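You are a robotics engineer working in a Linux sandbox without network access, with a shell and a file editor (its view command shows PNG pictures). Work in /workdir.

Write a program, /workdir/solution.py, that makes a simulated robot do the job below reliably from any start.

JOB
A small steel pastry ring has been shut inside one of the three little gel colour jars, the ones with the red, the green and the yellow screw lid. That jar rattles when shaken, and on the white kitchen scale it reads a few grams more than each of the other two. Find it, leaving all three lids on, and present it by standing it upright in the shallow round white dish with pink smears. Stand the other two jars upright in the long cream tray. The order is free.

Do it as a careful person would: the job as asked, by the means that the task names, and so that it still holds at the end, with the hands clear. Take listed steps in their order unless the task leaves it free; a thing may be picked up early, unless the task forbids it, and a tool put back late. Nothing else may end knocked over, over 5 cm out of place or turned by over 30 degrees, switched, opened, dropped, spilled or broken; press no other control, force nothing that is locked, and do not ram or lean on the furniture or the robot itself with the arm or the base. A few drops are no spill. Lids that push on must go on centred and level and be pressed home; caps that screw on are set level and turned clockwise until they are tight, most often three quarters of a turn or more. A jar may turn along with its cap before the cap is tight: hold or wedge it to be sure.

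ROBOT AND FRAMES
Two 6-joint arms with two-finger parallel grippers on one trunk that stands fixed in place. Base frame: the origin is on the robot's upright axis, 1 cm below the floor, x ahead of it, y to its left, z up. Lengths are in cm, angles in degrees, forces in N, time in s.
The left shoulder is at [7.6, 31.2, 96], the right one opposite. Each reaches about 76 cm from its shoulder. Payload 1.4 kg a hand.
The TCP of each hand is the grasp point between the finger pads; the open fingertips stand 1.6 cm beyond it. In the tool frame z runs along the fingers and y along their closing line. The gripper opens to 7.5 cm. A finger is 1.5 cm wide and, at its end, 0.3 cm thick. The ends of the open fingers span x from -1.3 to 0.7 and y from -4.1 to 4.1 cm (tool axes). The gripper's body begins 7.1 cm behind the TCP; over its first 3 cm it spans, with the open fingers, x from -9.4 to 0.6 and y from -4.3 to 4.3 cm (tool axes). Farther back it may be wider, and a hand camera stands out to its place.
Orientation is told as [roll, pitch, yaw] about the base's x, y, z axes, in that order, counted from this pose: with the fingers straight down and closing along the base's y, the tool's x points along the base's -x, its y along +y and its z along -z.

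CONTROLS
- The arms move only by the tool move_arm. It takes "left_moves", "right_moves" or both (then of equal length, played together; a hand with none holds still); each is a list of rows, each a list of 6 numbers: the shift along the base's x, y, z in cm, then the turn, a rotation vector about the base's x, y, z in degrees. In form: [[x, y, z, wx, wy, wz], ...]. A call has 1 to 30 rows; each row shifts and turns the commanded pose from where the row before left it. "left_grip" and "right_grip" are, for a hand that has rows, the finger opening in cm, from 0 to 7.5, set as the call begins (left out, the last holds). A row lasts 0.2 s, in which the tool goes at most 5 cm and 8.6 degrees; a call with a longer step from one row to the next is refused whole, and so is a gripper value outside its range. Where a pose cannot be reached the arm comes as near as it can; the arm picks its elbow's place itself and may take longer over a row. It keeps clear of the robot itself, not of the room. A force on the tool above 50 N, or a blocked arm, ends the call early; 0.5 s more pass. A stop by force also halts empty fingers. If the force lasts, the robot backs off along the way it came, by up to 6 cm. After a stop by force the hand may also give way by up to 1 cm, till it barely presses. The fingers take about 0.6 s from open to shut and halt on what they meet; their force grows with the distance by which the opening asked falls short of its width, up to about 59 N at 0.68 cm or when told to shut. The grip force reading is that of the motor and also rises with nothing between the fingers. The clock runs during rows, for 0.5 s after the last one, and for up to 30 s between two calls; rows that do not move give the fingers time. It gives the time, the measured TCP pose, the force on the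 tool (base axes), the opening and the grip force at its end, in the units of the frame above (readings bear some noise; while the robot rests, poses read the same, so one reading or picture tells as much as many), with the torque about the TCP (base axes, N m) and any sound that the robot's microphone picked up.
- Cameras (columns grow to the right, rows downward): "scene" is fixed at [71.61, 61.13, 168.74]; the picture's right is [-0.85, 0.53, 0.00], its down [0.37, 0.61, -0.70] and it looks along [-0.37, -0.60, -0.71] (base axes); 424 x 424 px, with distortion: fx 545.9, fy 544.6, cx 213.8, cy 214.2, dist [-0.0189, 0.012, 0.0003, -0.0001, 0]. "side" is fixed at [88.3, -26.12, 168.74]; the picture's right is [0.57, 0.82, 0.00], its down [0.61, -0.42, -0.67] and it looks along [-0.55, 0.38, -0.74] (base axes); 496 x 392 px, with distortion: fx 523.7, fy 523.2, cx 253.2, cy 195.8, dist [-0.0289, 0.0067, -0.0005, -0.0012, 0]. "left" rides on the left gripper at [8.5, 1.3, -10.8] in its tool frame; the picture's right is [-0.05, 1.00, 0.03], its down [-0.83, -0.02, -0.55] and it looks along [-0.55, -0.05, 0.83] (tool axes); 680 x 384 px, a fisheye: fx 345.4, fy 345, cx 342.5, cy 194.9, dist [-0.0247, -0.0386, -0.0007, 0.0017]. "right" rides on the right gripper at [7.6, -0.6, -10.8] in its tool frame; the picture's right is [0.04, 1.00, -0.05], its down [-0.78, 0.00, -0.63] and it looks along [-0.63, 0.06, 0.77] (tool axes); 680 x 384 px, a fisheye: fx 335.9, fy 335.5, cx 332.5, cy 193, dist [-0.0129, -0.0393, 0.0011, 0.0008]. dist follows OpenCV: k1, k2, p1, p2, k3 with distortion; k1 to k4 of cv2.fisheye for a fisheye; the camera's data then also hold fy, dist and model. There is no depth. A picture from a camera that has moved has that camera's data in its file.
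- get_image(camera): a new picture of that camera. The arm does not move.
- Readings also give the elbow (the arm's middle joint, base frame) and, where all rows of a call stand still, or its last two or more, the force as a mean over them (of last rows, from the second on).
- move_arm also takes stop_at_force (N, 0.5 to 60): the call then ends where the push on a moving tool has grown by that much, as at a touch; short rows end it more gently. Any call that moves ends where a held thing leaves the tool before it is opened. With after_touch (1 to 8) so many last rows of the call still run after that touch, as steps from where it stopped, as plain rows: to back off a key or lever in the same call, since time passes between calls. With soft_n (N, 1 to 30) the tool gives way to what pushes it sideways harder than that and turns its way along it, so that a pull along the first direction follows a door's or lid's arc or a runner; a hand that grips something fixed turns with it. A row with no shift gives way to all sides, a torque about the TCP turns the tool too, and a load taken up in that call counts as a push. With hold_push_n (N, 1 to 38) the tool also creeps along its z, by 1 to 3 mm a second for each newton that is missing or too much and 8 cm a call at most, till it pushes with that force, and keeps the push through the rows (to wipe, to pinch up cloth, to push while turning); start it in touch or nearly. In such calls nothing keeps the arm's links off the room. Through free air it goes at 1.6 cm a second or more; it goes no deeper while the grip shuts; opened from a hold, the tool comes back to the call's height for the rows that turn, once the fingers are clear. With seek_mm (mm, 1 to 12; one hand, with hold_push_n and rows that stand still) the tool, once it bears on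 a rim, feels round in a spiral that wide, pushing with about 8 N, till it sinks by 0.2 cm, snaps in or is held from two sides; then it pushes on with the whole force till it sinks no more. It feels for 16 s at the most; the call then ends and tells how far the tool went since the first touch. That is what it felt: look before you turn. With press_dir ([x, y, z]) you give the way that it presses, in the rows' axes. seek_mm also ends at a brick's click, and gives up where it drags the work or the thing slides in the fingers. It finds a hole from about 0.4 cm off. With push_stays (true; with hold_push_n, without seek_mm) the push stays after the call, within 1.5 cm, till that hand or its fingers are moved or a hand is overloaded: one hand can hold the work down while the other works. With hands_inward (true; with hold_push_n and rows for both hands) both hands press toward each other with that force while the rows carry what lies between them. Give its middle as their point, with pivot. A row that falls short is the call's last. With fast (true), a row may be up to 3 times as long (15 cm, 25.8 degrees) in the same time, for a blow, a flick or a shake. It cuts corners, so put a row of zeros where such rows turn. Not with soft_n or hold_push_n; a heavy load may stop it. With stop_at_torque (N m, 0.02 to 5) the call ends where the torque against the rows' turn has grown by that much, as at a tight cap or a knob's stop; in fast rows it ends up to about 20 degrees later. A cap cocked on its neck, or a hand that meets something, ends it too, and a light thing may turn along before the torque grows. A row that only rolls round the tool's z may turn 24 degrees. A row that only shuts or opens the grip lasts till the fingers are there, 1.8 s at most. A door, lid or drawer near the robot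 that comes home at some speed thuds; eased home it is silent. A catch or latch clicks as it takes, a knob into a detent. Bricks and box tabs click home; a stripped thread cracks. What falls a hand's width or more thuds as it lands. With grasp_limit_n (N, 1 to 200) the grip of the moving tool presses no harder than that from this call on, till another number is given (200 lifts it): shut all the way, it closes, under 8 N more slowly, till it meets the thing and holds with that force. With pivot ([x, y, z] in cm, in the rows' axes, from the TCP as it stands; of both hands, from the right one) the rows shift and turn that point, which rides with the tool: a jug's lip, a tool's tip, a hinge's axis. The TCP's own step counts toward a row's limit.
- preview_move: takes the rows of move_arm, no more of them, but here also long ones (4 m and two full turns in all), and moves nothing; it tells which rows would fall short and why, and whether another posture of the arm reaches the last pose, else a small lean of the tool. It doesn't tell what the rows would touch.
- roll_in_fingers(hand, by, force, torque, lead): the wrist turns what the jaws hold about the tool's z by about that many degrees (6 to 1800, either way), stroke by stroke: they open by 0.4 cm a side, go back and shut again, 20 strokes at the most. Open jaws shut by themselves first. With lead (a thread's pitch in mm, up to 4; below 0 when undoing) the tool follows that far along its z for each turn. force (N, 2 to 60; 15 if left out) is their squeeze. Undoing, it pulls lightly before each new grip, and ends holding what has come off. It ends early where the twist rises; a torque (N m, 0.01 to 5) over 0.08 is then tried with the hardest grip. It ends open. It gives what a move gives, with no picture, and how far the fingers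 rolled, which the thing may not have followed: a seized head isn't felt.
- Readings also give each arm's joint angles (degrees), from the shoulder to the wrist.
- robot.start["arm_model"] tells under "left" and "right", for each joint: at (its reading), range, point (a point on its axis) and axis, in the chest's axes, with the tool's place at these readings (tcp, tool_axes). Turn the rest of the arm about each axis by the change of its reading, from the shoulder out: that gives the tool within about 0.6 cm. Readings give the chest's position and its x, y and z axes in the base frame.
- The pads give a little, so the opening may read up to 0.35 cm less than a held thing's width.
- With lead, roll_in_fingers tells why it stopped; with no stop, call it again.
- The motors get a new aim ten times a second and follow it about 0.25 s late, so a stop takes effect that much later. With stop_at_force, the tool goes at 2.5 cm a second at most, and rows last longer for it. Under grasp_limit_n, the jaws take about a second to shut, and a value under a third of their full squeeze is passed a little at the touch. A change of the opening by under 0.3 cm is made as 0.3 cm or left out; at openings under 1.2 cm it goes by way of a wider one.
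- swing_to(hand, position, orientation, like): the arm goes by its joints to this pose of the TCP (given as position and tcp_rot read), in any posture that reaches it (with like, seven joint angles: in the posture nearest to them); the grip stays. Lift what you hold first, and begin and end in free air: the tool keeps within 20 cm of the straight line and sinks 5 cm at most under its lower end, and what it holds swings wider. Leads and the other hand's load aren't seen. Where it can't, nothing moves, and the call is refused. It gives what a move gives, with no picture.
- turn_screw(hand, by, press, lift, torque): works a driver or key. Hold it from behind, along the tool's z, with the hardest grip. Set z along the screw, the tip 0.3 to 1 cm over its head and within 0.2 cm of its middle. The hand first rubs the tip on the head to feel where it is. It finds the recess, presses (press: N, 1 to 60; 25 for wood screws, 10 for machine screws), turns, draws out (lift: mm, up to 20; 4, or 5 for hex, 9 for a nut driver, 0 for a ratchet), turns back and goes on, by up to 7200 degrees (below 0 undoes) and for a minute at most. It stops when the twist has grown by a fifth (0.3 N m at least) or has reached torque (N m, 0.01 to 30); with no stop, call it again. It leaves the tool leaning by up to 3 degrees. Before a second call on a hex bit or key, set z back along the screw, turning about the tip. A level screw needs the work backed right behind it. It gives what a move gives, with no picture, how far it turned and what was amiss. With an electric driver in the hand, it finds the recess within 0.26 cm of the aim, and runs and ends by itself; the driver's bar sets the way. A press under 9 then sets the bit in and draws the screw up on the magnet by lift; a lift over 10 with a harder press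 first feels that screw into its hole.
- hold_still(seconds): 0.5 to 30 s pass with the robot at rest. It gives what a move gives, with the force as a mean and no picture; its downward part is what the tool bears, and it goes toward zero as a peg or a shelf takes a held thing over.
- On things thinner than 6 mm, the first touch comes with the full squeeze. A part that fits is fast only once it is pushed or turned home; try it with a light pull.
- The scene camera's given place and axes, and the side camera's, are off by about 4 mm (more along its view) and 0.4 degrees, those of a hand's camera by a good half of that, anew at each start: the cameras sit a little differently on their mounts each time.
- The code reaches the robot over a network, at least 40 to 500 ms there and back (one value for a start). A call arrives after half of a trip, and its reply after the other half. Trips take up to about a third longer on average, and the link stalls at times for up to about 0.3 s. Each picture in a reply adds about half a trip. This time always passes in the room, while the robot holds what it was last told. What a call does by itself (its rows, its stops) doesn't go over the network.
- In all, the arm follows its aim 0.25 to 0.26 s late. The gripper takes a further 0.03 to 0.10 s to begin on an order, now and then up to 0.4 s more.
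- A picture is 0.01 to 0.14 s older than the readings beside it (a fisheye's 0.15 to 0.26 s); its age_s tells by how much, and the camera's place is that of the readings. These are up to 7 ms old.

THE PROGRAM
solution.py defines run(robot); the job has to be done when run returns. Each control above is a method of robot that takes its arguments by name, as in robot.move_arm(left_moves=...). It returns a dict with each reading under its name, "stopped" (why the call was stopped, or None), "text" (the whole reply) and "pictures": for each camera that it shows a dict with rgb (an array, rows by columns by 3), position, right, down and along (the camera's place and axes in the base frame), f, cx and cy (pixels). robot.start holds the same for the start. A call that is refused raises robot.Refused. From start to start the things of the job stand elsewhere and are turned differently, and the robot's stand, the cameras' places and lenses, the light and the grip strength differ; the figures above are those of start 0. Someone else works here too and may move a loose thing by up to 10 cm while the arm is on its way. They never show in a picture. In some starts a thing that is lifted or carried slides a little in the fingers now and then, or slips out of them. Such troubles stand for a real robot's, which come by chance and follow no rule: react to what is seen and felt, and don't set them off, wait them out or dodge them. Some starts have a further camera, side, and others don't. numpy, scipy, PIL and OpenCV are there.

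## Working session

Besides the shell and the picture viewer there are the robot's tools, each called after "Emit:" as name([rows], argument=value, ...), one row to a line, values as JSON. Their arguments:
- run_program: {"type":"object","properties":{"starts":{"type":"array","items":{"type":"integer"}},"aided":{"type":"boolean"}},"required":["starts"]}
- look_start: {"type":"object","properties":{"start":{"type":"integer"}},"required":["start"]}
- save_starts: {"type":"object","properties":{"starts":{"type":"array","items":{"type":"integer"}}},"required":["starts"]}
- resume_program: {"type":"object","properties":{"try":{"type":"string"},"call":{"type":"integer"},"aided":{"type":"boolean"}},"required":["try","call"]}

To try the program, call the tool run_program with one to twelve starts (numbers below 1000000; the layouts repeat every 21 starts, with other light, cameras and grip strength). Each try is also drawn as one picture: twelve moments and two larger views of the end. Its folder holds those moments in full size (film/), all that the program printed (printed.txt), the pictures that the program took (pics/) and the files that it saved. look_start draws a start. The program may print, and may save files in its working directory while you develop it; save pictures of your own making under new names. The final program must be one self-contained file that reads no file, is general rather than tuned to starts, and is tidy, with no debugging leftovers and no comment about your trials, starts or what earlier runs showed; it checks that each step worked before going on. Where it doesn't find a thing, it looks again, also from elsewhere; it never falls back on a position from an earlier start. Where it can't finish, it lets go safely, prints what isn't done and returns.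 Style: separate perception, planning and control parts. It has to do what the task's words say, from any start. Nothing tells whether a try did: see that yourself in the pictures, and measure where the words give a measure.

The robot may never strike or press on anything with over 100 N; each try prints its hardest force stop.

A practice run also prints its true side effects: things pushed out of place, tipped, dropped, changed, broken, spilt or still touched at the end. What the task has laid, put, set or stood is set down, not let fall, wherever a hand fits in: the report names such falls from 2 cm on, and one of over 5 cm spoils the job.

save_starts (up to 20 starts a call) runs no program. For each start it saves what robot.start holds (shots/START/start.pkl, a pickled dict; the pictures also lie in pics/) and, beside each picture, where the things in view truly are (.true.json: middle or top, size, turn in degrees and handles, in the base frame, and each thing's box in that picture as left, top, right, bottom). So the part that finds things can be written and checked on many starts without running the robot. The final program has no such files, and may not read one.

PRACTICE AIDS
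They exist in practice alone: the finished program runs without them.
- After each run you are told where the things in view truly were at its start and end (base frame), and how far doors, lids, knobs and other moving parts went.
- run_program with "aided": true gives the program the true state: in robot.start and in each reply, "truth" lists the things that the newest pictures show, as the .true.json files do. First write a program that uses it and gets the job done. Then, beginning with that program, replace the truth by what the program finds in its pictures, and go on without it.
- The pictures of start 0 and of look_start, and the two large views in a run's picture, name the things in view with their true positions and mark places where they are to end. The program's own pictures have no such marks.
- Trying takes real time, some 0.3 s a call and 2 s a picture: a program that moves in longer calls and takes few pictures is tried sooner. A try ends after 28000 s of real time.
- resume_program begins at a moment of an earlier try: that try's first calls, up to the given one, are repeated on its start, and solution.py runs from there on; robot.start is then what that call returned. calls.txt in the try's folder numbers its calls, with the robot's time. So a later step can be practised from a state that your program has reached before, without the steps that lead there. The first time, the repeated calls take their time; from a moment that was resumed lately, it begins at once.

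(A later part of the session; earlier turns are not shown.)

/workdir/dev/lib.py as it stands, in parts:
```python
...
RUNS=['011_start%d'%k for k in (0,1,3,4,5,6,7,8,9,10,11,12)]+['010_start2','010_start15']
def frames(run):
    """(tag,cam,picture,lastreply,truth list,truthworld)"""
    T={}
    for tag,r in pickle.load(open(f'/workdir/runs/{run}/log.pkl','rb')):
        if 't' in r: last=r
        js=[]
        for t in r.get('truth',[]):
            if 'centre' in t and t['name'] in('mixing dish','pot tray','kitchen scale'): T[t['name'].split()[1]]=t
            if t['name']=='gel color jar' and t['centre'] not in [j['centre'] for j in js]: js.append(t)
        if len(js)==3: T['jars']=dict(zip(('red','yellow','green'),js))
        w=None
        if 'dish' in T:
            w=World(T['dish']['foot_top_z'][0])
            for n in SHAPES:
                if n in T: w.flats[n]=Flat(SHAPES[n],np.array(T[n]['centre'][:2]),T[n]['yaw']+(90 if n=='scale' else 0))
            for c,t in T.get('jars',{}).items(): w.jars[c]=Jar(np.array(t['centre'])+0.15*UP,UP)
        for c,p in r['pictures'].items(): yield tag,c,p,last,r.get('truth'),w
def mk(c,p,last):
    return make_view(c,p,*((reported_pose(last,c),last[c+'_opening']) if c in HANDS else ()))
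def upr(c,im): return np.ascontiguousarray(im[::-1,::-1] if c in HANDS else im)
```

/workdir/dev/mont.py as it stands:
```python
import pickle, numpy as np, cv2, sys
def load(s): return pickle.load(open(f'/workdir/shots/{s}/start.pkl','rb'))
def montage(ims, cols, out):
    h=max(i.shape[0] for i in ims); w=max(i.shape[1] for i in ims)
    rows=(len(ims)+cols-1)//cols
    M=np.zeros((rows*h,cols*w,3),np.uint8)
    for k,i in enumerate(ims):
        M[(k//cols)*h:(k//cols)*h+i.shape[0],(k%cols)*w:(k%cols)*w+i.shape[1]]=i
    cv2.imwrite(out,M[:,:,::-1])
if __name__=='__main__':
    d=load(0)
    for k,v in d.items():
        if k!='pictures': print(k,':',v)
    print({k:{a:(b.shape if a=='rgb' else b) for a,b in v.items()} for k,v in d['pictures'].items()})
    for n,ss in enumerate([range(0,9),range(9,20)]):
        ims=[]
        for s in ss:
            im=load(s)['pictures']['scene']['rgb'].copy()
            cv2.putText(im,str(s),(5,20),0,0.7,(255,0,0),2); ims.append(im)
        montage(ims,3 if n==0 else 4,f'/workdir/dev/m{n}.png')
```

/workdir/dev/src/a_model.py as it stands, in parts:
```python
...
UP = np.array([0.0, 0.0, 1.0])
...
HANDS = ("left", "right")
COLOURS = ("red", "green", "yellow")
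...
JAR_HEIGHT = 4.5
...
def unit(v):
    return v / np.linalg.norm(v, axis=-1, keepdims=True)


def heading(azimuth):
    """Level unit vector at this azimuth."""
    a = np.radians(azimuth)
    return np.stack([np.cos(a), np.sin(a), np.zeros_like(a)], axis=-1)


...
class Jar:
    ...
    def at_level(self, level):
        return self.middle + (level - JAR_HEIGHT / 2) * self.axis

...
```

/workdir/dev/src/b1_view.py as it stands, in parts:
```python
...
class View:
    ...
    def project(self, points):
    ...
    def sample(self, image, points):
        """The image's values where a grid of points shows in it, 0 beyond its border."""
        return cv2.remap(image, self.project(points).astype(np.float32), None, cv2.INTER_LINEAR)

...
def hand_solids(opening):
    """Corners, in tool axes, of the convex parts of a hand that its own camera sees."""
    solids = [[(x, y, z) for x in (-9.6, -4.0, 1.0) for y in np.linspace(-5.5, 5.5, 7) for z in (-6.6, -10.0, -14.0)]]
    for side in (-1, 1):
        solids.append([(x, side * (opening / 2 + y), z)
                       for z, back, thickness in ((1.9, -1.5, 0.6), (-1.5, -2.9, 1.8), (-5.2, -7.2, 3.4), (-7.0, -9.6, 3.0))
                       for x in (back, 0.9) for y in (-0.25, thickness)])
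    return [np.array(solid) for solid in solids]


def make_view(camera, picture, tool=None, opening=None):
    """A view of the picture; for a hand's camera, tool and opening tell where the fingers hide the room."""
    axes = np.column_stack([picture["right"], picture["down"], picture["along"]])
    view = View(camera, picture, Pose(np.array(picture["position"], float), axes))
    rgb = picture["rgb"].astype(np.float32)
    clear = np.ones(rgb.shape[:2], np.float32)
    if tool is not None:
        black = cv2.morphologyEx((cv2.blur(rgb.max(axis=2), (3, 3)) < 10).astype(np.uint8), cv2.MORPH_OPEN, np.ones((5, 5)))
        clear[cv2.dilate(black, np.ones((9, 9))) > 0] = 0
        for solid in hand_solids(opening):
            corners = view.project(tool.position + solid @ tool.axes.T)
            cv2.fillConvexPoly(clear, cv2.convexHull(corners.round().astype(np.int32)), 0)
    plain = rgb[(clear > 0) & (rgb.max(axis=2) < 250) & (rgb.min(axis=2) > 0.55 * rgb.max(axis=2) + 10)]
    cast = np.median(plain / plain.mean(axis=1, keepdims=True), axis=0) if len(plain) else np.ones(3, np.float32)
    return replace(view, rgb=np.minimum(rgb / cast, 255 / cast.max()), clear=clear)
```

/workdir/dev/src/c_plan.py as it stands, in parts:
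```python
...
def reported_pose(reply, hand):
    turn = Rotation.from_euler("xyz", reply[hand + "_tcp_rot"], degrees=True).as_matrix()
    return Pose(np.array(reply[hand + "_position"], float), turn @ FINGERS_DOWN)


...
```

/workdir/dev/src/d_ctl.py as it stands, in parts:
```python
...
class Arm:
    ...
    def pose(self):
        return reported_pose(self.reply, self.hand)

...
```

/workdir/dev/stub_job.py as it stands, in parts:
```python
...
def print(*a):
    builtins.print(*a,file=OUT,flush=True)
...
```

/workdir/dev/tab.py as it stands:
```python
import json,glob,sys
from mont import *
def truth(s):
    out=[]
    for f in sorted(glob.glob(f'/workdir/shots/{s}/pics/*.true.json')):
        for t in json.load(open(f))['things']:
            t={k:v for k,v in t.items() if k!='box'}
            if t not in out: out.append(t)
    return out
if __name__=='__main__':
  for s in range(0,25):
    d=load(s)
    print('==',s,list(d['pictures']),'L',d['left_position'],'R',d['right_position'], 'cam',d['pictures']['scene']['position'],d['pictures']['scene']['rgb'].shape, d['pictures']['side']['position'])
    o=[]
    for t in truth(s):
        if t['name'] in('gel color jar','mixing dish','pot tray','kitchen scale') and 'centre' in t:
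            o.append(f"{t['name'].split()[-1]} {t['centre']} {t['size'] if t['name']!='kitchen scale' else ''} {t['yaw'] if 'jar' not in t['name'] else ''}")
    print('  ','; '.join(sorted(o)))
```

View /workdir/dev/m0.png

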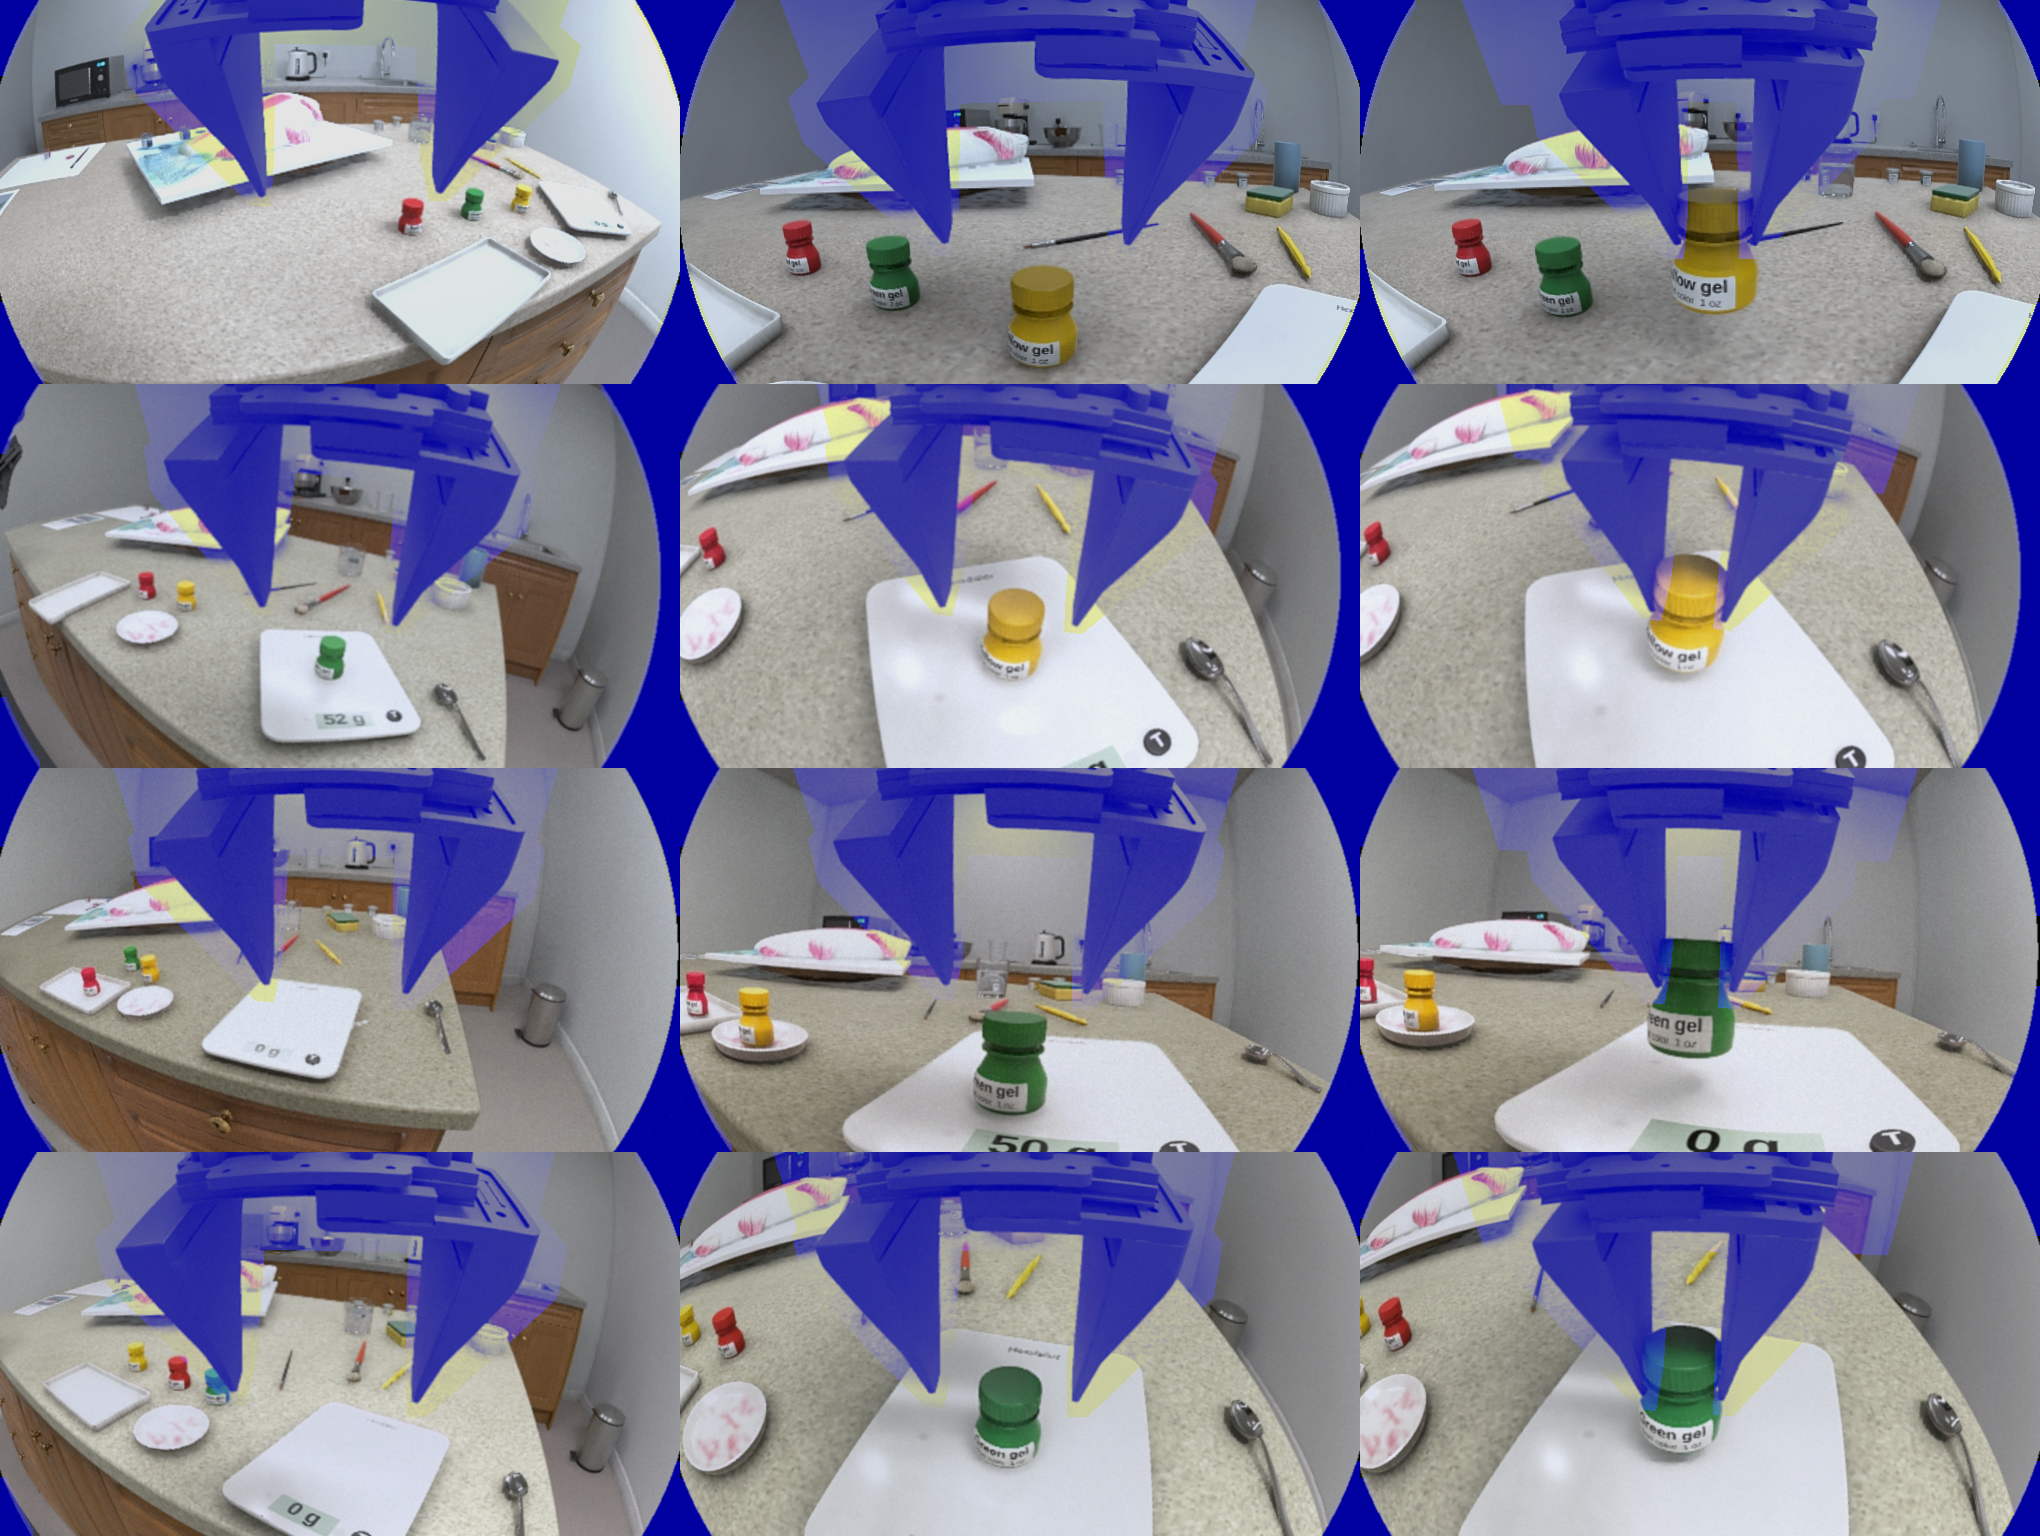

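```bash
cd /workdir/dev; python3 - <<'E'
import re
s=open('src/b1_view.py').read()
s=s.replace("((1.9, -1.5, 0.6), (-1.5, -2.9, 1.8), (-5.2, -7.2, 3.4), (-7.0, -9.6, 3.0))","((1.8, -1.0, 0.4), (-5.2, -7.0, 2.6), (-7.0, -9.6, 2.0))").replace("(-0.25, thickness)","(-0.1, thickness)")
s=s.replace("np.minimum(rgb / cast, 255 / cast.max())","rgb / cast")
open('src/b1_view.py','w').write(s)
exec(open('lib.py').read())
S={c:[] for c in COLOURS};C=[]
def hs(px):
    h=cv2.cvtColor((px[None]/255).astype(np.float32),cv2.COLOR_RGB2HSV)[0];h[:,0]=(h[:,0]+90)%360-90;return h
from tab import truth
for s in range(40):
    d=load(s);js=[t for t in truth(s) if t['name']=='gel color jar']
    for c in ('scene','side'):
        if c not in d['pictures']: continue
        v=mk(c,d['pictures'][c],d)
        for t in js:
            u=v.project(np.array(t['centre'])).round().astype(int)
            if u.min()<15 or u[0]>v.rgb.shape[1]-15 or u[1]>v.rgb.shape[0]-15: continue
            h=hs(v.rgb[u[1]-14:u[1]+15,u[0]-14:u[0]+15].reshape(-1,3))
            k=np.argsort(-h[:,1]*h[:,2]**.3)[:250];h=h[k];m=np.median(h[:,0])
            col='red' if m<20 else 'yellow' if m<80 else 'green'
            S[col].append([*np.percentile(h[:,0],[5,50,95]),*np.percentile(h[:,1],[5,50]),*np.percentile(h[:,2],[5,95]),s])
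np.set_printoptions(precision=2,suppress=True,linewidth=150)
for c in S:
    a=np.array(S[c]);print(c,len(a));print(np.percentile(a,[0,5,50,95,100],axis=0)[:,:-1])
ims=[]
for run,k in (('011_start5',5),('011_start5',4),('011_start0',0),('011_start0',4),('011_start7',4),('011_start4',4)):
    F=list(frames(run))
    t,c,p,last,tr,w=[f for f in F if f[0].startswith('at') and f[1] in HANDS][k]
    v=mk(c,p,last);P=reported_pose(last,c);m=P.position-1.65*UP
    d=unit(m-v.pose.position);r=unit(np.cross(d,UP));dn=np.cross(d,r)
    g=np.arange(-330,330)/90
    im=v.sample(p['rgb'],m+g[None,:,None]*r+g[:,None,None]*dn)
    print(t,d[2],np.linalg.norm(m-v.pose.position))
    ims.append(im)
montage(ims,3,'m0.png')
E
```

```text
red 80
[[-16.59 -13.25 -11.16   0.15   0.49   0.27   0.43]
 [-12.69 -10.65  -9.26   0.26   0.62   0.31   0.49]
 [ -4.69  -2.66   0.27   0.57   0.69   0.4    0.76]
 [  2.91   4.97   8.8    0.72   0.78   0.55   0.92]
 [  5.88   7.15 137.03   0.74   0.82   0.61   0.93]]
green 80
[[ 14.24 113.62 118.     0.12   0.31   0.18   0.3 ]
 [ 50.6  118.88 125.7    0.14   0.41   0.21   0.38]
 [121.45 129.18 135.05   0.41   0.49   0.3    0.6 ]
 [134.   138.2  144.18   0.52   0.58   0.42   0.74]
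 [135.92 142.25 148.93   0.58   0.62   0.53   0.87]]
yellow 80
[[ 1.6  39.82 40.81  0.22  0.55  0.37  0.52]
 [38.98 41.76 44.55  0.28  0.67  0.39  0.58]
 [44.38 46.96 50.92  0.64  0.77  0.5   0.85]
 [48.   51.09 57.19  0.82  0.9   0.66  0.97]
 [51.39 54.06 61.81  0.88  0.95  0.69  1.01]]
at green -0.16336212025125238 14.079151252827712
at green -0.09491589923128875 13.801691925267717
at yellow -0.3966929683415788 13.814210075136403
at red -0.08077442823245787 13.865774410396272
at red -0.4346328357230304 14.402961501024713
at red -0.21225881895469995 13.992351482149099
```

View /workdir/dev/m0.png

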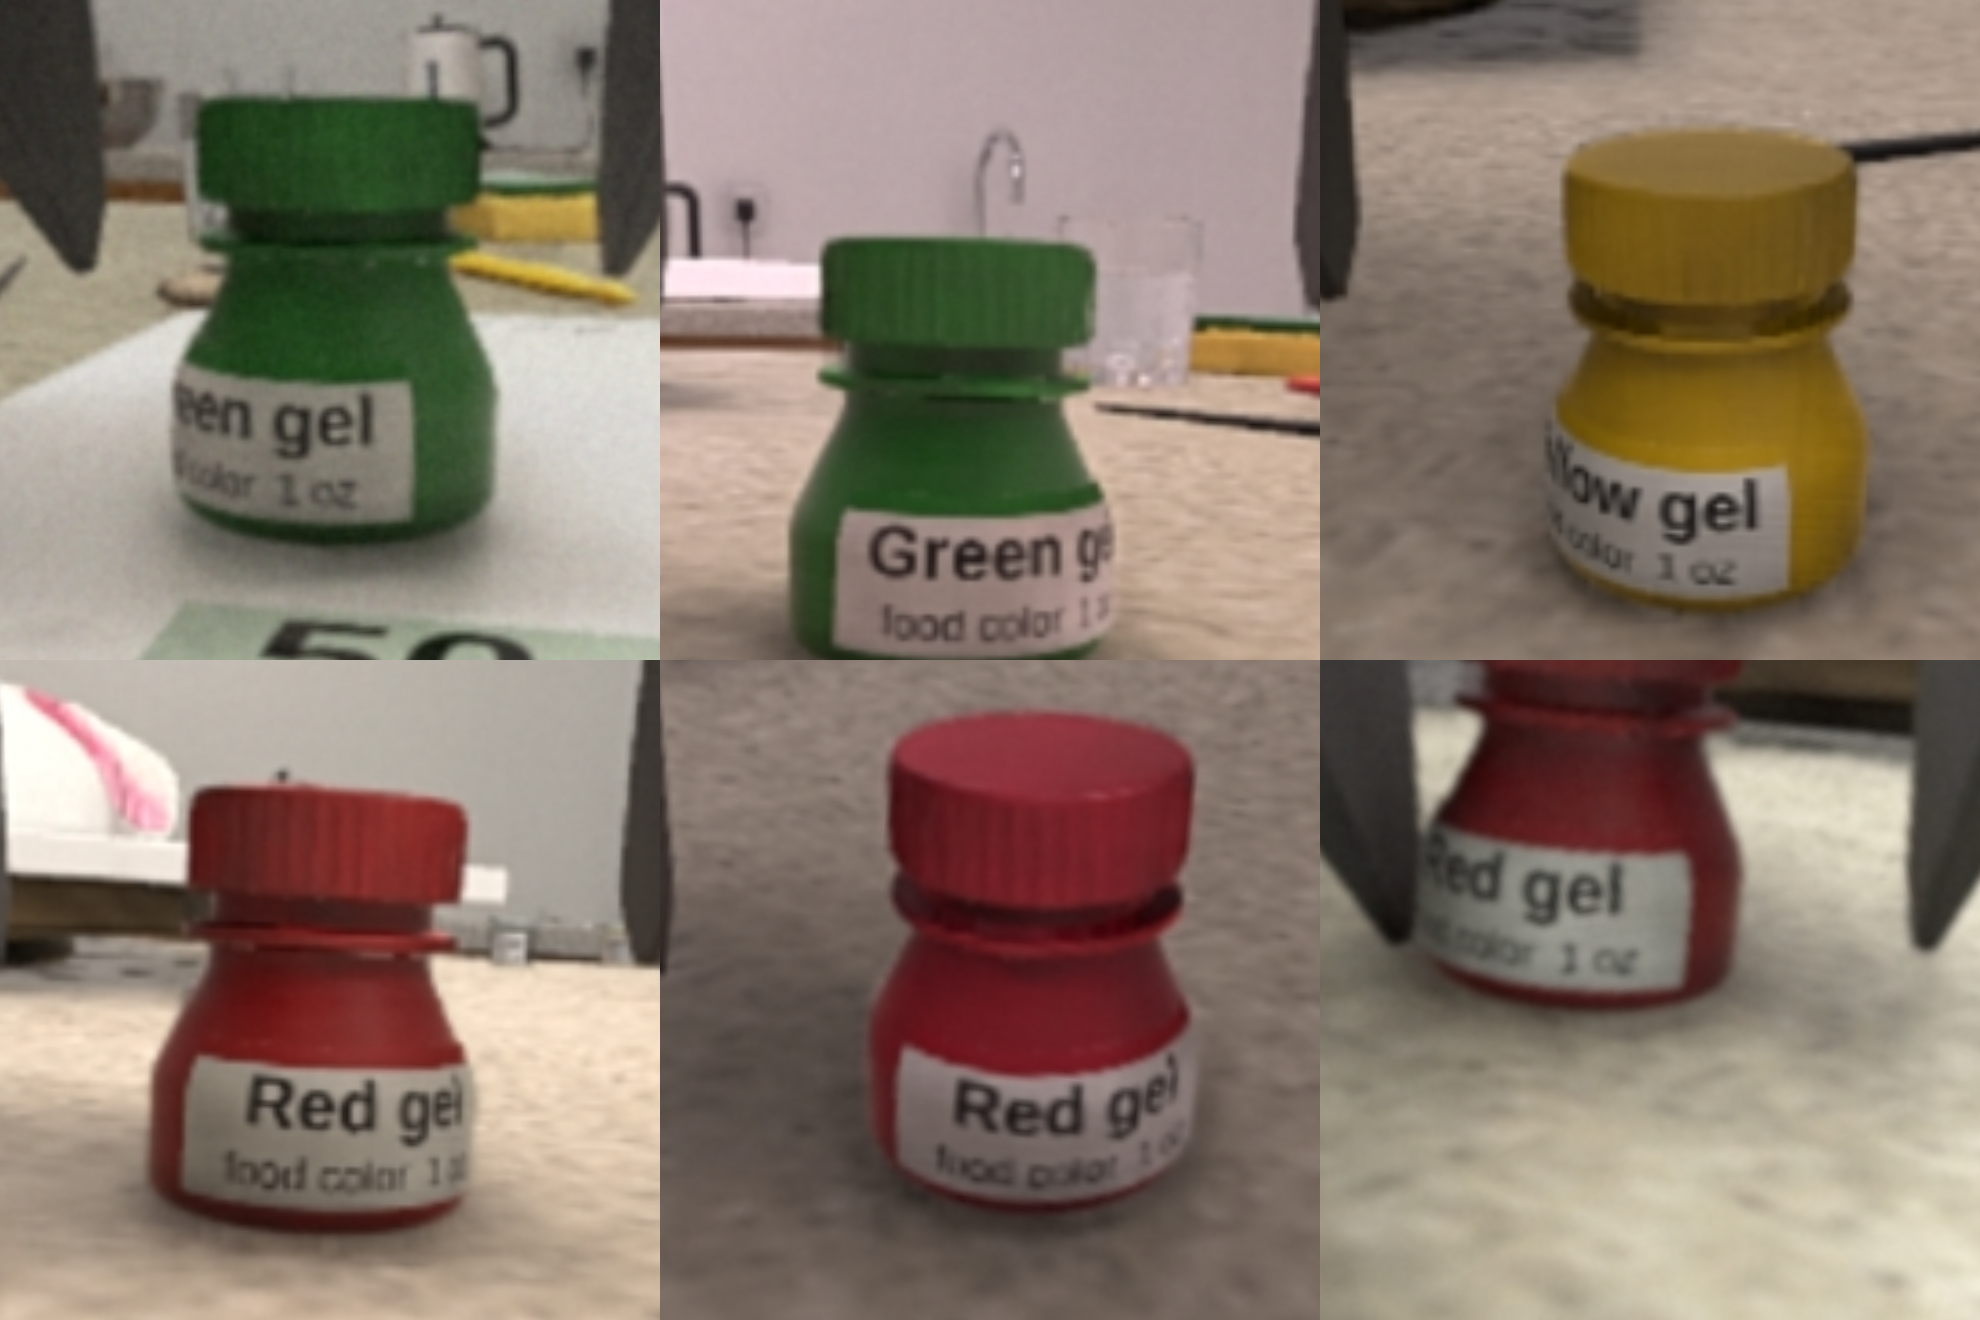

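```bash
cd /workdir/dev; cat > src/b2_jar.py <<'E'
# ---- Jars ----

HUES = {"red": (-4.0, 17.0, 0.33), "green": (130.0, 32.0, 0.22), "yellow": (50.0, 15.0, 0.42)}  # middle, spread, saturation
JAR_PROFILE = ((0.0, 1.7), (0.15, 1.8), (1.65, 1.8), (2.9, 1.25), (3.0, 1.48), (3.1, 1.2), (3.38, 1.2), (3.4, 1.5),
               (4.4, 1.5), (4.5, 1.42))  # level, radius
LABEL_PART = 1  # the stretch of the profile that a white label covers in part
CROP_PIXELS = 50  # from the middle of a crop to its border


@dataclass(frozen=True)
class Sighting:
    """A jar as one view shows it; its distance comes from its apparent size."""
    view: View
    jar: Jar
    quality: float  # 1 for a perfect match


def colour_shares(view):
    """For each of the jars' colours, the share of every pixel that has it."""
    hue, saturation, value = cv2.split(cv2.cvtColor(view.rgb / 255, cv2.COLOR_RGB2HSV))
    shares = {}
    for colour, (middle, spread, least) in HUES.items():
        off_hue = np.abs((hue - middle + 180) % 360 - 180)
        strength = np.maximum(saturation - 0.4 * least, 0) * value * (off_hue < 1.4 * spread)
        core = ((off_hue < spread) & (saturation > least) & (strength > 0.035)).astype(np.float32)
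        peak = cv2.dilate(strength * core, np.ones((5, 5)))
        share = np.divide(strength, 0.9 * peak, out=np.zeros_like(peak), where=peak > 0)
        shares[colour] = np.maximum(np.minimum(share, 1), cv2.erode(core, np.ones((3, 3))))
    return shares


def facing_axes(view, point):
    """Right, down and ahead for a crop that faces the camera from point."""
    ahead = unit(point - view.pose.position)
    right = unit(np.cross(view.pose.axes[:, 1], ahead))
    return np.array([right, np.cross(ahead, right), ahead])


def silhouette(view, jar, pitch):
    """Masks of the jar's coloured part and of its label's band, in a crop with pitch cm to a pixel."""
    axes, to_camera = facing_axes(view, jar.middle), view.pose.position - jar.middle
    across = np.linalg.svd(jar.axis[None])[2][1:]
    circle = heading(np.arange(0.0, 360.0, 15.0))[:, :2] @ across
    rings = (np.array([jar.at_level(level) + radius * circle for level, radius in JAR_PROFILE]) - view.pose.position) @ axes.T
    half, fine = int(3.2 / pitch), 3
    pixels = (rings[..., :2] / rings[..., 2:] * np.linalg.norm(to_camera) / pitch + half + 0.5) * fine - 0.5
    masks = np.zeros(((2 * half + 1) * fine,) * 2 + (2,), np.float32)
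    eye_level = to_camera @ jar.axis + JAR_HEIGHT / 2
    for part in sorted(range(len(JAR_PROFILE) - 1), key=lambda k: -abs(JAR_PROFILE[k][0] + JAR_PROFILE[k + 1][0] - 2 * eye_level)):
        hull = cv2.convexHull(pixels[part:part + 2].reshape(-1, 2).round().astype(np.int32))
        cv2.fillConvexPoly(masks, hull, (0, 1) if part == LABEL_PART else (1, 0))
    return cv2.split(cv2.resize(masks, None, fx=1 / fine, fy=1 / fine, interpolation=cv2.INTER_AREA))


def crop_points(view, middle, pitch):
    right, down, _ = facing_axes(view, middle)
    steps = np.arange(-CROP_PIXELS, CROP_PIXELS + 1)[:, None] * pitch
    return middle + steps[None] * right + steps[:, None] * down


def match_jar(view, evidence, jar, pitch, stretches):
    """The jar, shifted across the view and at that multiple of its distance where it covers the most evidence."""
    coloured, label = silhouette(view, jar, pitch)
    half, fits = len(label) // 2, []
    for stretch in stretches:
        points = crop_points(view, view.pose.position + stretch * (jar.middle - view.pose.position), pitch)
        crop = view.sample(evidence, points)
        gain = cv2.matchTemplate(crop, coloured, cv2.TM_CCORR) + cv2.matchTemplate(np.maximum(crop, -0.1), label, cv2.TM_CCORR)
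        _, best, _, (column, row) = cv2.minMaxLoc(gain)
        fits.append((best / stretch ** 2, points[row + half, column + half]))
    return Jar(max(fits, key=lambda fit: fit[0])[1], jar.axis)


def match_quality(view, evidence, jar):
    """How much of the jar's silhouette has its colour, less how much of that colour lies around it."""
    pitch = 0.09
    coloured, label = (np.pad(mask, CROP_PIXELS - len(mask) // 2) for mask in silhouette(view, jar, pitch))
    crop = view.sample(evidence, crop_points(view, jar.middle, pitch))
    away = pitch * cv2.distanceTransform((coloured + label < 0.5).astype(np.uint8), cv2.DIST_L2, 3)
    filled = (coloured * (crop + 1) / 2).sum()
    return (filled - np.maximum(crop, 0)[(away > 0.15) & (away < 1.3)].sum()) / coloured.sum()


def sight_jar(view, evidence, guess):
    """Fits a jar to the evidence around a rough guess."""
    jar = match_jar(view, evidence, guess, 0.13, np.geomspace(0.6, 1.9, 9))
    if match_quality(view, evidence, jar) > 0.35:
        jar = match_jar(view, evidence, jar, 0.08, np.geomspace(0.88, 1.14, 7))
        jar = match_jar(view, evidence, jar, 0.07, np.geomspace(0.97, 1.03, 7))
    return Sighting(view, jar, match_quality(view, evidence, jar))


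def colour_evidence(view):
    """For each colour an image that is 1 where it shows, -1 where it doesn't, and 0 where something may hide it."""
    shares = colour_shares(view)
    any_colour = sum(shares.values())
    evidence = {}
    for colour, share in shares.items():
        vote = np.clip(4 * share - 2, -1, 1)
        evidence[colour] = np.where(vote > 0, vote, vote * view.clear * np.clip(1 - 0.8 * (any_colour - share), 0, 1))
    return evidence


def blob_guesses(view, evidence):
    """Where a jar would have to be to make each of the larger patches of a colour."""
    patches = cv2.morphologyEx((evidence > 0).astype(np.uint8), cv2.MORPH_OPEN, np.ones((5, 5)))
    _, _, stats, centres = cv2.connectedComponentsWithStats(cv2.morphologyEx(patches, cv2.MORPH_CLOSE, np.ones((5, 5))))
    areas = stats[1:, cv2.CC_STAT_AREA]
    return [view.pose.position + view.ray(centres[k + 1]) * view.picture["f"] * np.sqrt(11.0 / areas[k])
            for k in np.argsort(-areas)[:5] if areas[k] > 50]


E
cat > tj.py <<'E'
exec(open('lib.py').read())
out=[];t0=time.time();n=0
for run in RUNS[:12]:
    for i,(tag,c,p,last,tr,w) in enumerate(frames(run)):
        if not tag.startswith(('survey','high','pre','at','held')): continue
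        if i%2 and tag!='survey': continue
        v=mk(c,p,last);E=colour_evidence(v);n+=1
        for col in COLOURS:
            true=w.jars[col].middle-v.pose.position;R=np.linalg.norm(true)
            u=v.project(w.jars[col].middle);inview=(u>20).all() and u[0]<p['rgb'].shape[1]-20 and u[1]<p['rgb'].shape[0]-20 and v.clear[int(u[1]),int(u[0])]
            L=[]
            for g in blob_guesses(v,E[col]):
                s=sight_jar(v,E[col],Jar(g,UP));d=s.jar.middle-v.pose.position
                L.append((s.quality,np.degrees(np.arccos(min(1,unit(d)@unit(true)))),np.linalg.norm(d)/R,s.jar.middle))
            out.append((run,i,tag,c,col,R,inview,L))
print((time.time()-t0)/n,n)
pickle.dump(out,open('tj.pkl','wb'))
E
cat > tj2.py <<'E'
exec(open('lib.py').read())
np.set_printoptions(precision=3,suppress=True,linewidth=150)
out=pickle.load(open('tj.pkl','rb'))
G={};F=[];M=[]
for run,i,tag,c,col,R,inview,L in out:
    ok=[l for l in L if l[1]<(2 if c not in HANDS else 8+150/R) and .75<l[2]<1.3]
    b=max(ok,key=lambda l:l[0]) if ok else None
    F+=[(l[0],run,i,c,col,l[3]) for l in L if b is None or np.linalg.norm(l[3]-b[3])>0.1*R]
    key=('fixed' if c not in HANDS else tag.split()[0] if tag.endswith(col) or tag=='survey' else 'other',col)
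    if b: G.setdefault(key,[]).append(b[:3])
    if inview and (not b or b[0]<0.7): M.append((b[0] if b else 0,run,i,c,col,b[3] if b else None,tag))
for k in sorted(G):
    a=np.array(G[k]);print(k,len(a),'q',np.percentile(a[:,0],[0,5,50]),'ang',np.percentile(a[:,1],[50,100]),'range',np.percentile(a[:,2],[0,5,50,95,100]))
F.sort(key=lambda f:-f[0]);print('false',[round(float(f[0]),2) for f in F[:200:8]],len(F),'miss',len(M))
ims=[];cache={}
sel=F[:96:4]+M[::max(1,len(M)//36)][:36]
for run in sorted({f[1] for f in sel}):
    fr=list(frames(run))
    for k,f in enumerate(sel):
        if f[1]!=run: continue
        tag,c,p,last,tr,w=fr[f[2]];v=mk(c,p,last);m=f[5] if f[5] is not None else w.jars[f[4]].middle
        im=v.sample(p['rgb'],crop_points(v,m,.12));a,b=(np.pad(x,50-len(x)//2) for x in silhouette(v,Jar(m,UP),.12))
        im=cv2.resize(im,(160,160));cs,_=cv2.findContours((cv2.resize(a+b,(160,160))>.5).astype(np.uint8),0,1);cv2.drawContours(im,cs,-1,(0,0,255),1)
        im=upr(c,im);cv2.putText(im,'%.2f %s %s %s'%(f[0],f[4][0],run[9:],tag[:4]),(2,14),0,.5,(0,0,255),1);cache[k]=im
montage([cache[k] for k in sorted(cache)],12,'m0.png')
E
python3 tj.py; python3 tj2.py
```

```text
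0.18621365468304857 399
('at', 'green') 11 q [0.9   0.904 0.946] ang [1.861 7.53 ] range [1.007 1.014 1.038 1.087 1.113]
('at', 'red') 18 q [0.901 0.901 0.924] ang [3.296 8.481] range [0.986 0.987 1.033 1.077 1.088]
('at', 'yellow') 15 q [0.748 0.8   0.93 ] ang [3.578 7.53 ] range [1.001 1.01  1.031 1.077 1.091]
('fixed', 'green') 91 q [0.915 0.932 0.953] ang [0.338 0.89 ] range [1.02  1.025 1.062 1.154 1.198]
('fixed', 'red') 91 q [0.789 0.812 0.956] ang [0.317 0.895] range [1.012 1.021 1.057 1.103 1.127]
('fixed', 'yellow') 88 q [0.651 0.724 0.949] ang [0.37  1.117] range [1.01  1.021 1.064 1.281 1.296]
('held', 'green') 12 q [0.848 0.865 0.913] ang [3.879 8.201] range [1.013 1.017 1.066 1.109 1.122]
('held', 'red') 6 q [0.78  0.806 0.939] ang [4.316 5.956] range [0.997 0.998 1.035 1.161 1.179]
('held', 'yellow') 8 q [0.893 0.904 0.95 ] ang [2.74  7.363] range [0.995 0.995 1.013 1.055 1.066]
('high', 'green') 11 q [0.802 0.877 0.963] ang [2.432 5.425] range [1.014 1.018 1.037 1.056 1.058]
('high', 'red') 18 q [0.933 0.94  0.964] ang [2.375 8.168] range [1.001 1.004 1.028 1.063 1.079]
('high', 'yellow') 15 q [0.637 0.827 0.958] ang [2.978 6.386] range [0.995 1.003 1.03  1.068 1.08 ]
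('other', 'green') 61 q [0.544 0.6   0.921] ang [ 3.331 17.456] range [0.794 0.993 1.046 1.106 1.213]
('other', 'red') 73 q [0.616 0.704 0.924] ang [ 2.711 17.836] range [0.942 0.984 1.034 1.078 1.132]
('other', 'yellow') 68 q [0.565 0.717 0.924] ang [3.766 6.747] range [0.815 0.973 1.033 1.148 1.242]
('pre', 'green') 12 q [0.918 0.92  0.952] ang [3.442 7.544] range [1.009 1.013 1.041 1.066 1.067]
('pre', 'red') 6 q [0.929 0.93  0.968] ang [4.037 5.524] range [0.984 0.989 1.027 1.039 1.04 ]
('pre', 'yellow') 9 q [0.876 0.904 0.955] ang [2.848 7.692] range [1.001 1.005 1.02  1.044 1.051]
('survey', 'green') 161 q [0.56  0.898 0.919] ang [1.887 5.941] range [0.769 1.044 1.092 1.172 1.29 ]
('survey', 'red') 159 q [0.757 0.891 0.92 ] ang [1.783 5.535] range [1.035 1.045 1.073 1.138 1.288]
('survey', 'yellow') 151 q [0.72  0.838 0.915] ang [1.919 5.441] range [1.028 1.043 1.077 1.25  1.299]
false [0.9, 0.88, 0.85, 0.84, 0.83, 0.81, 0.8, 0.79, 0.78, 0.77, 0.76, 0.75, 0.74, 0.73, 0.72, 0.71, 0.71, 0.7, 0.69, 0.68, 0.68, 0.67, 0.66, 0.66, 0.65] 943 miss 24
```

View /workdir/dev/m0.png

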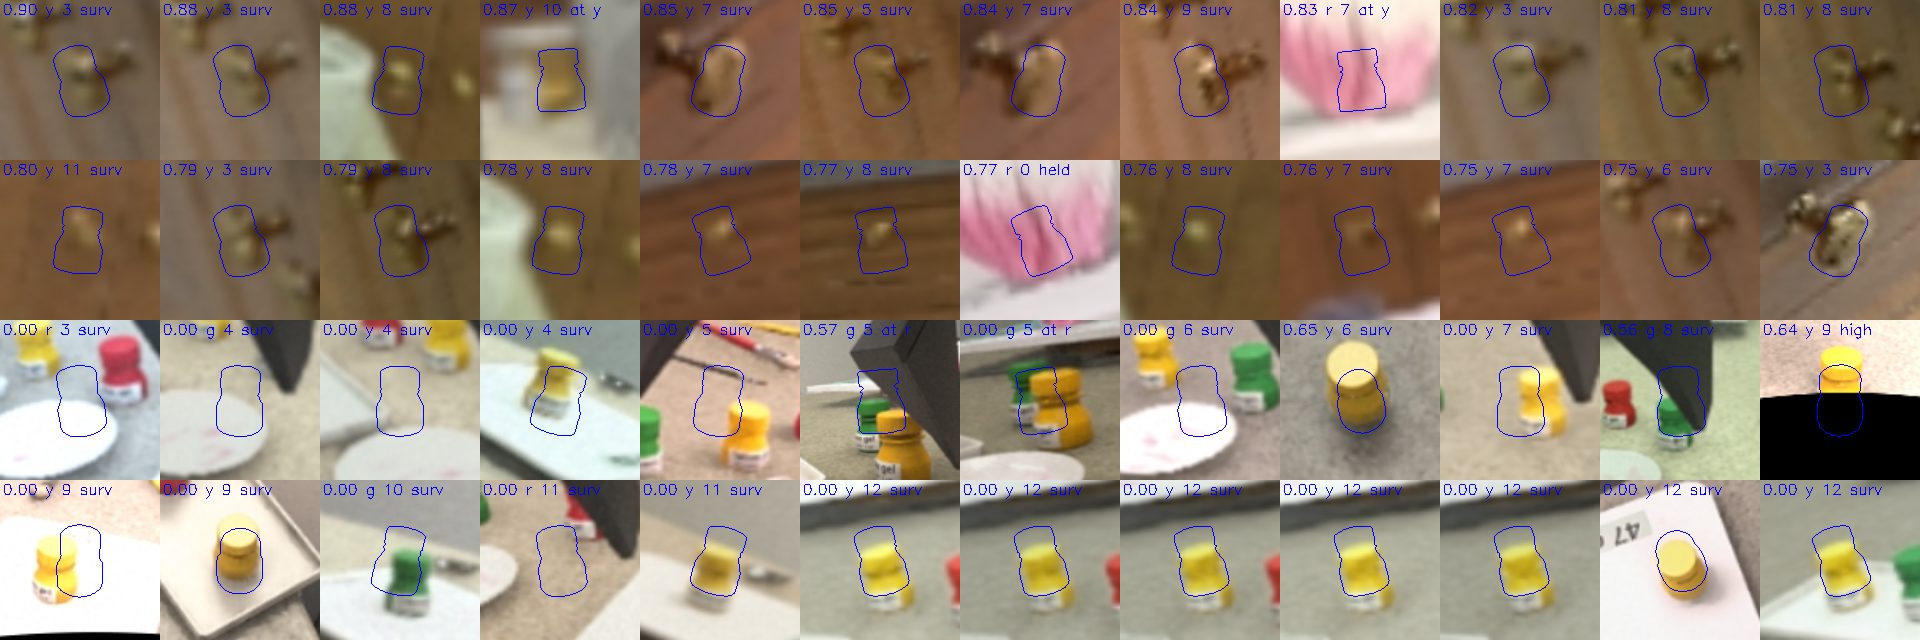

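```bash
cd /workdir/dev; python3 - <<'E'
s=open('src/b2_jar.py').read()
a=s.index("        strength = np.maximum(saturation");b=s.index("        shares[colour] =")
s=s[:a]+'''        strength = np.maximum(saturation * value * np.cos(np.radians(np.minimum(2 * off_hue, 90))), 0)
        core = ((off_hue < spread) & (saturation > least) & (strength > 0.05)).astype(np.float32)
        peak = cv2.dilate(cv2.blur(strength, (3, 3)) * core, np.ones((5, 5)))
        share = np.divide(strength, 0.9 * peak, out=np.zeros_like(peak), where=peak > 0)
'''+s[b:]
s=s.replace("(50.0, 15.0, 0.42)","(50.0, 16.0, 0.36)").replace("np.ones((5, 5)))\n    _, _, stats","np.ones((5, 5)))\n    _, _, stats")
open('src/b2_jar.py','w').write(s)
E
python3 tj.py; python3 tj2.py; cat > tj3.py <<'E'
exec(open('lib.py').read())
out=[o for o in pickle.load(open('tj.pkl','rb')) if o[2].startswith(('pre','at')) and o[2].endswith(o[4])][::6][:12]
ims=[]
for run,i,tag,c,col,R,inview,L in out:
    tag,c,p,last,tr,w=list(frames(run))[i];v=mk(c,p,last);m=max(L,key=lambda l:l[0])[3]
    CROP_PIXELS=200;k=0.016
    im=v.sample(p['rgb'],crop_points(v,m,k));a,b=(np.pad(x,200-len(x)//2) for x in silhouette(v,Jar(m,UP),k))
    cs,_=cv2.findContours((a+b>.5).astype(np.uint8),0,1);cv2.drawContours(im,cs,-1,(0,0,255),1);ims.append(upr(c,im))
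montage(ims,4,'m1.png')
E
python3 tj3.py
```

```text
0.21991833469323946 399
('at', 'green') 11 q [0.905 0.906 0.951] ang [1.783 7.497] range [1.006 1.007 1.023 1.074 1.085]
('at', 'red') 18 q [0.902 0.902 0.93 ] ang [3.219 8.45 ] range [0.975 0.979 1.017 1.054 1.077]
('at', 'yellow') 15 q [0.776 0.808 0.93 ] ang [3.587 7.303] range [0.979 0.984 1.014 1.064 1.073]
('fixed', 'green') 91 q [0.927 0.933 0.956] ang [0.327 0.937] range [0.997 1.006 1.033 1.082 1.135]
('fixed', 'red') 91 q [0.803 0.844 0.957] ang [0.335 0.877] range [0.985 0.994 1.027 1.051 1.067]
('fixed', 'yellow') 90 q [0.703 0.799 0.955] ang [0.377 1.068] range [0.972 0.979 1.008 1.14  1.17 ]
('held', 'green') 12 q [0.851 0.863 0.913] ang [3.852 8.262] range [1.002 1.008 1.056 1.091 1.093]
('held', 'red') 6 q [0.774 0.802 0.93 ] ang [4.365 6.093] range [0.984 0.986 1.016 1.144 1.161]
('held', 'yellow') 8 q [0.861 0.881 0.955] ang [2.827 7.417] range [0.974 0.977 1.001 1.029 1.038]
('high', 'green') 11 q [0.805 0.876 0.967] ang [2.404 5.501] range [1.005 1.01  1.029 1.046 1.05 ]
('high', 'red') 18 q [0.928 0.942 0.965] ang [2.346 8.204] range [0.984 0.989 1.01  1.039 1.065]
('high', 'yellow') 15 q [0.627 0.818 0.961] ang [2.796 6.4  ] range [0.98  0.984 1.008 1.045 1.057]
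('other', 'green') 61 q [0.543 0.612 0.922] ang [ 3.45  17.573] range [0.781 0.989 1.037 1.078 1.209]
('other', 'red') 73 q [0.618 0.682 0.931] ang [ 2.716 17.308] range [0.868 0.967 1.014 1.056 1.085]
('other', 'yellow') 67 q [0.619 0.749 0.927] ang [3.676 6.868] range [0.811 0.944 1.002 1.075 1.13 ]
('pre', 'green') 12 q [0.928 0.935 0.959] ang [3.458 7.699] range [0.999 1.003 1.027 1.051 1.051]
('pre', 'red') 6 q [0.942 0.943 0.969] ang [4.044 5.509] range [0.968 0.976 1.01  1.038 1.043]
('pre', 'yellow') 9 q [0.864 0.895 0.962] ang [2.801 7.664] range [0.965 0.973 1.012 1.028 1.032]
('survey', 'green') 161 q [0.838 0.899 0.923] ang [1.86 5.4 ] range [1.003 1.019 1.055 1.121 1.253]
('survey', 'red') 161 q [0.559 0.891 0.922] ang [1.795 5.479] range [0.978 0.995 1.03  1.089 1.257]
('survey', 'yellow') 149 q [0.767 0.852 0.921] ang [1.916 5.347] range [0.963 0.978 1.02  1.153 1.206]
false [0.94, 0.9, 0.89, 0.88, 0.88, 0.87, 0.86, 0.86, 0.85, 0.84, 0.84, 0.83, 0.83, 0.82, 0.81, 0.81, 0.8, 0.8, 0.79, 0.78, 0.77, 0.77, 0.76, 0.75, 0.75] 1427 miss 22
```

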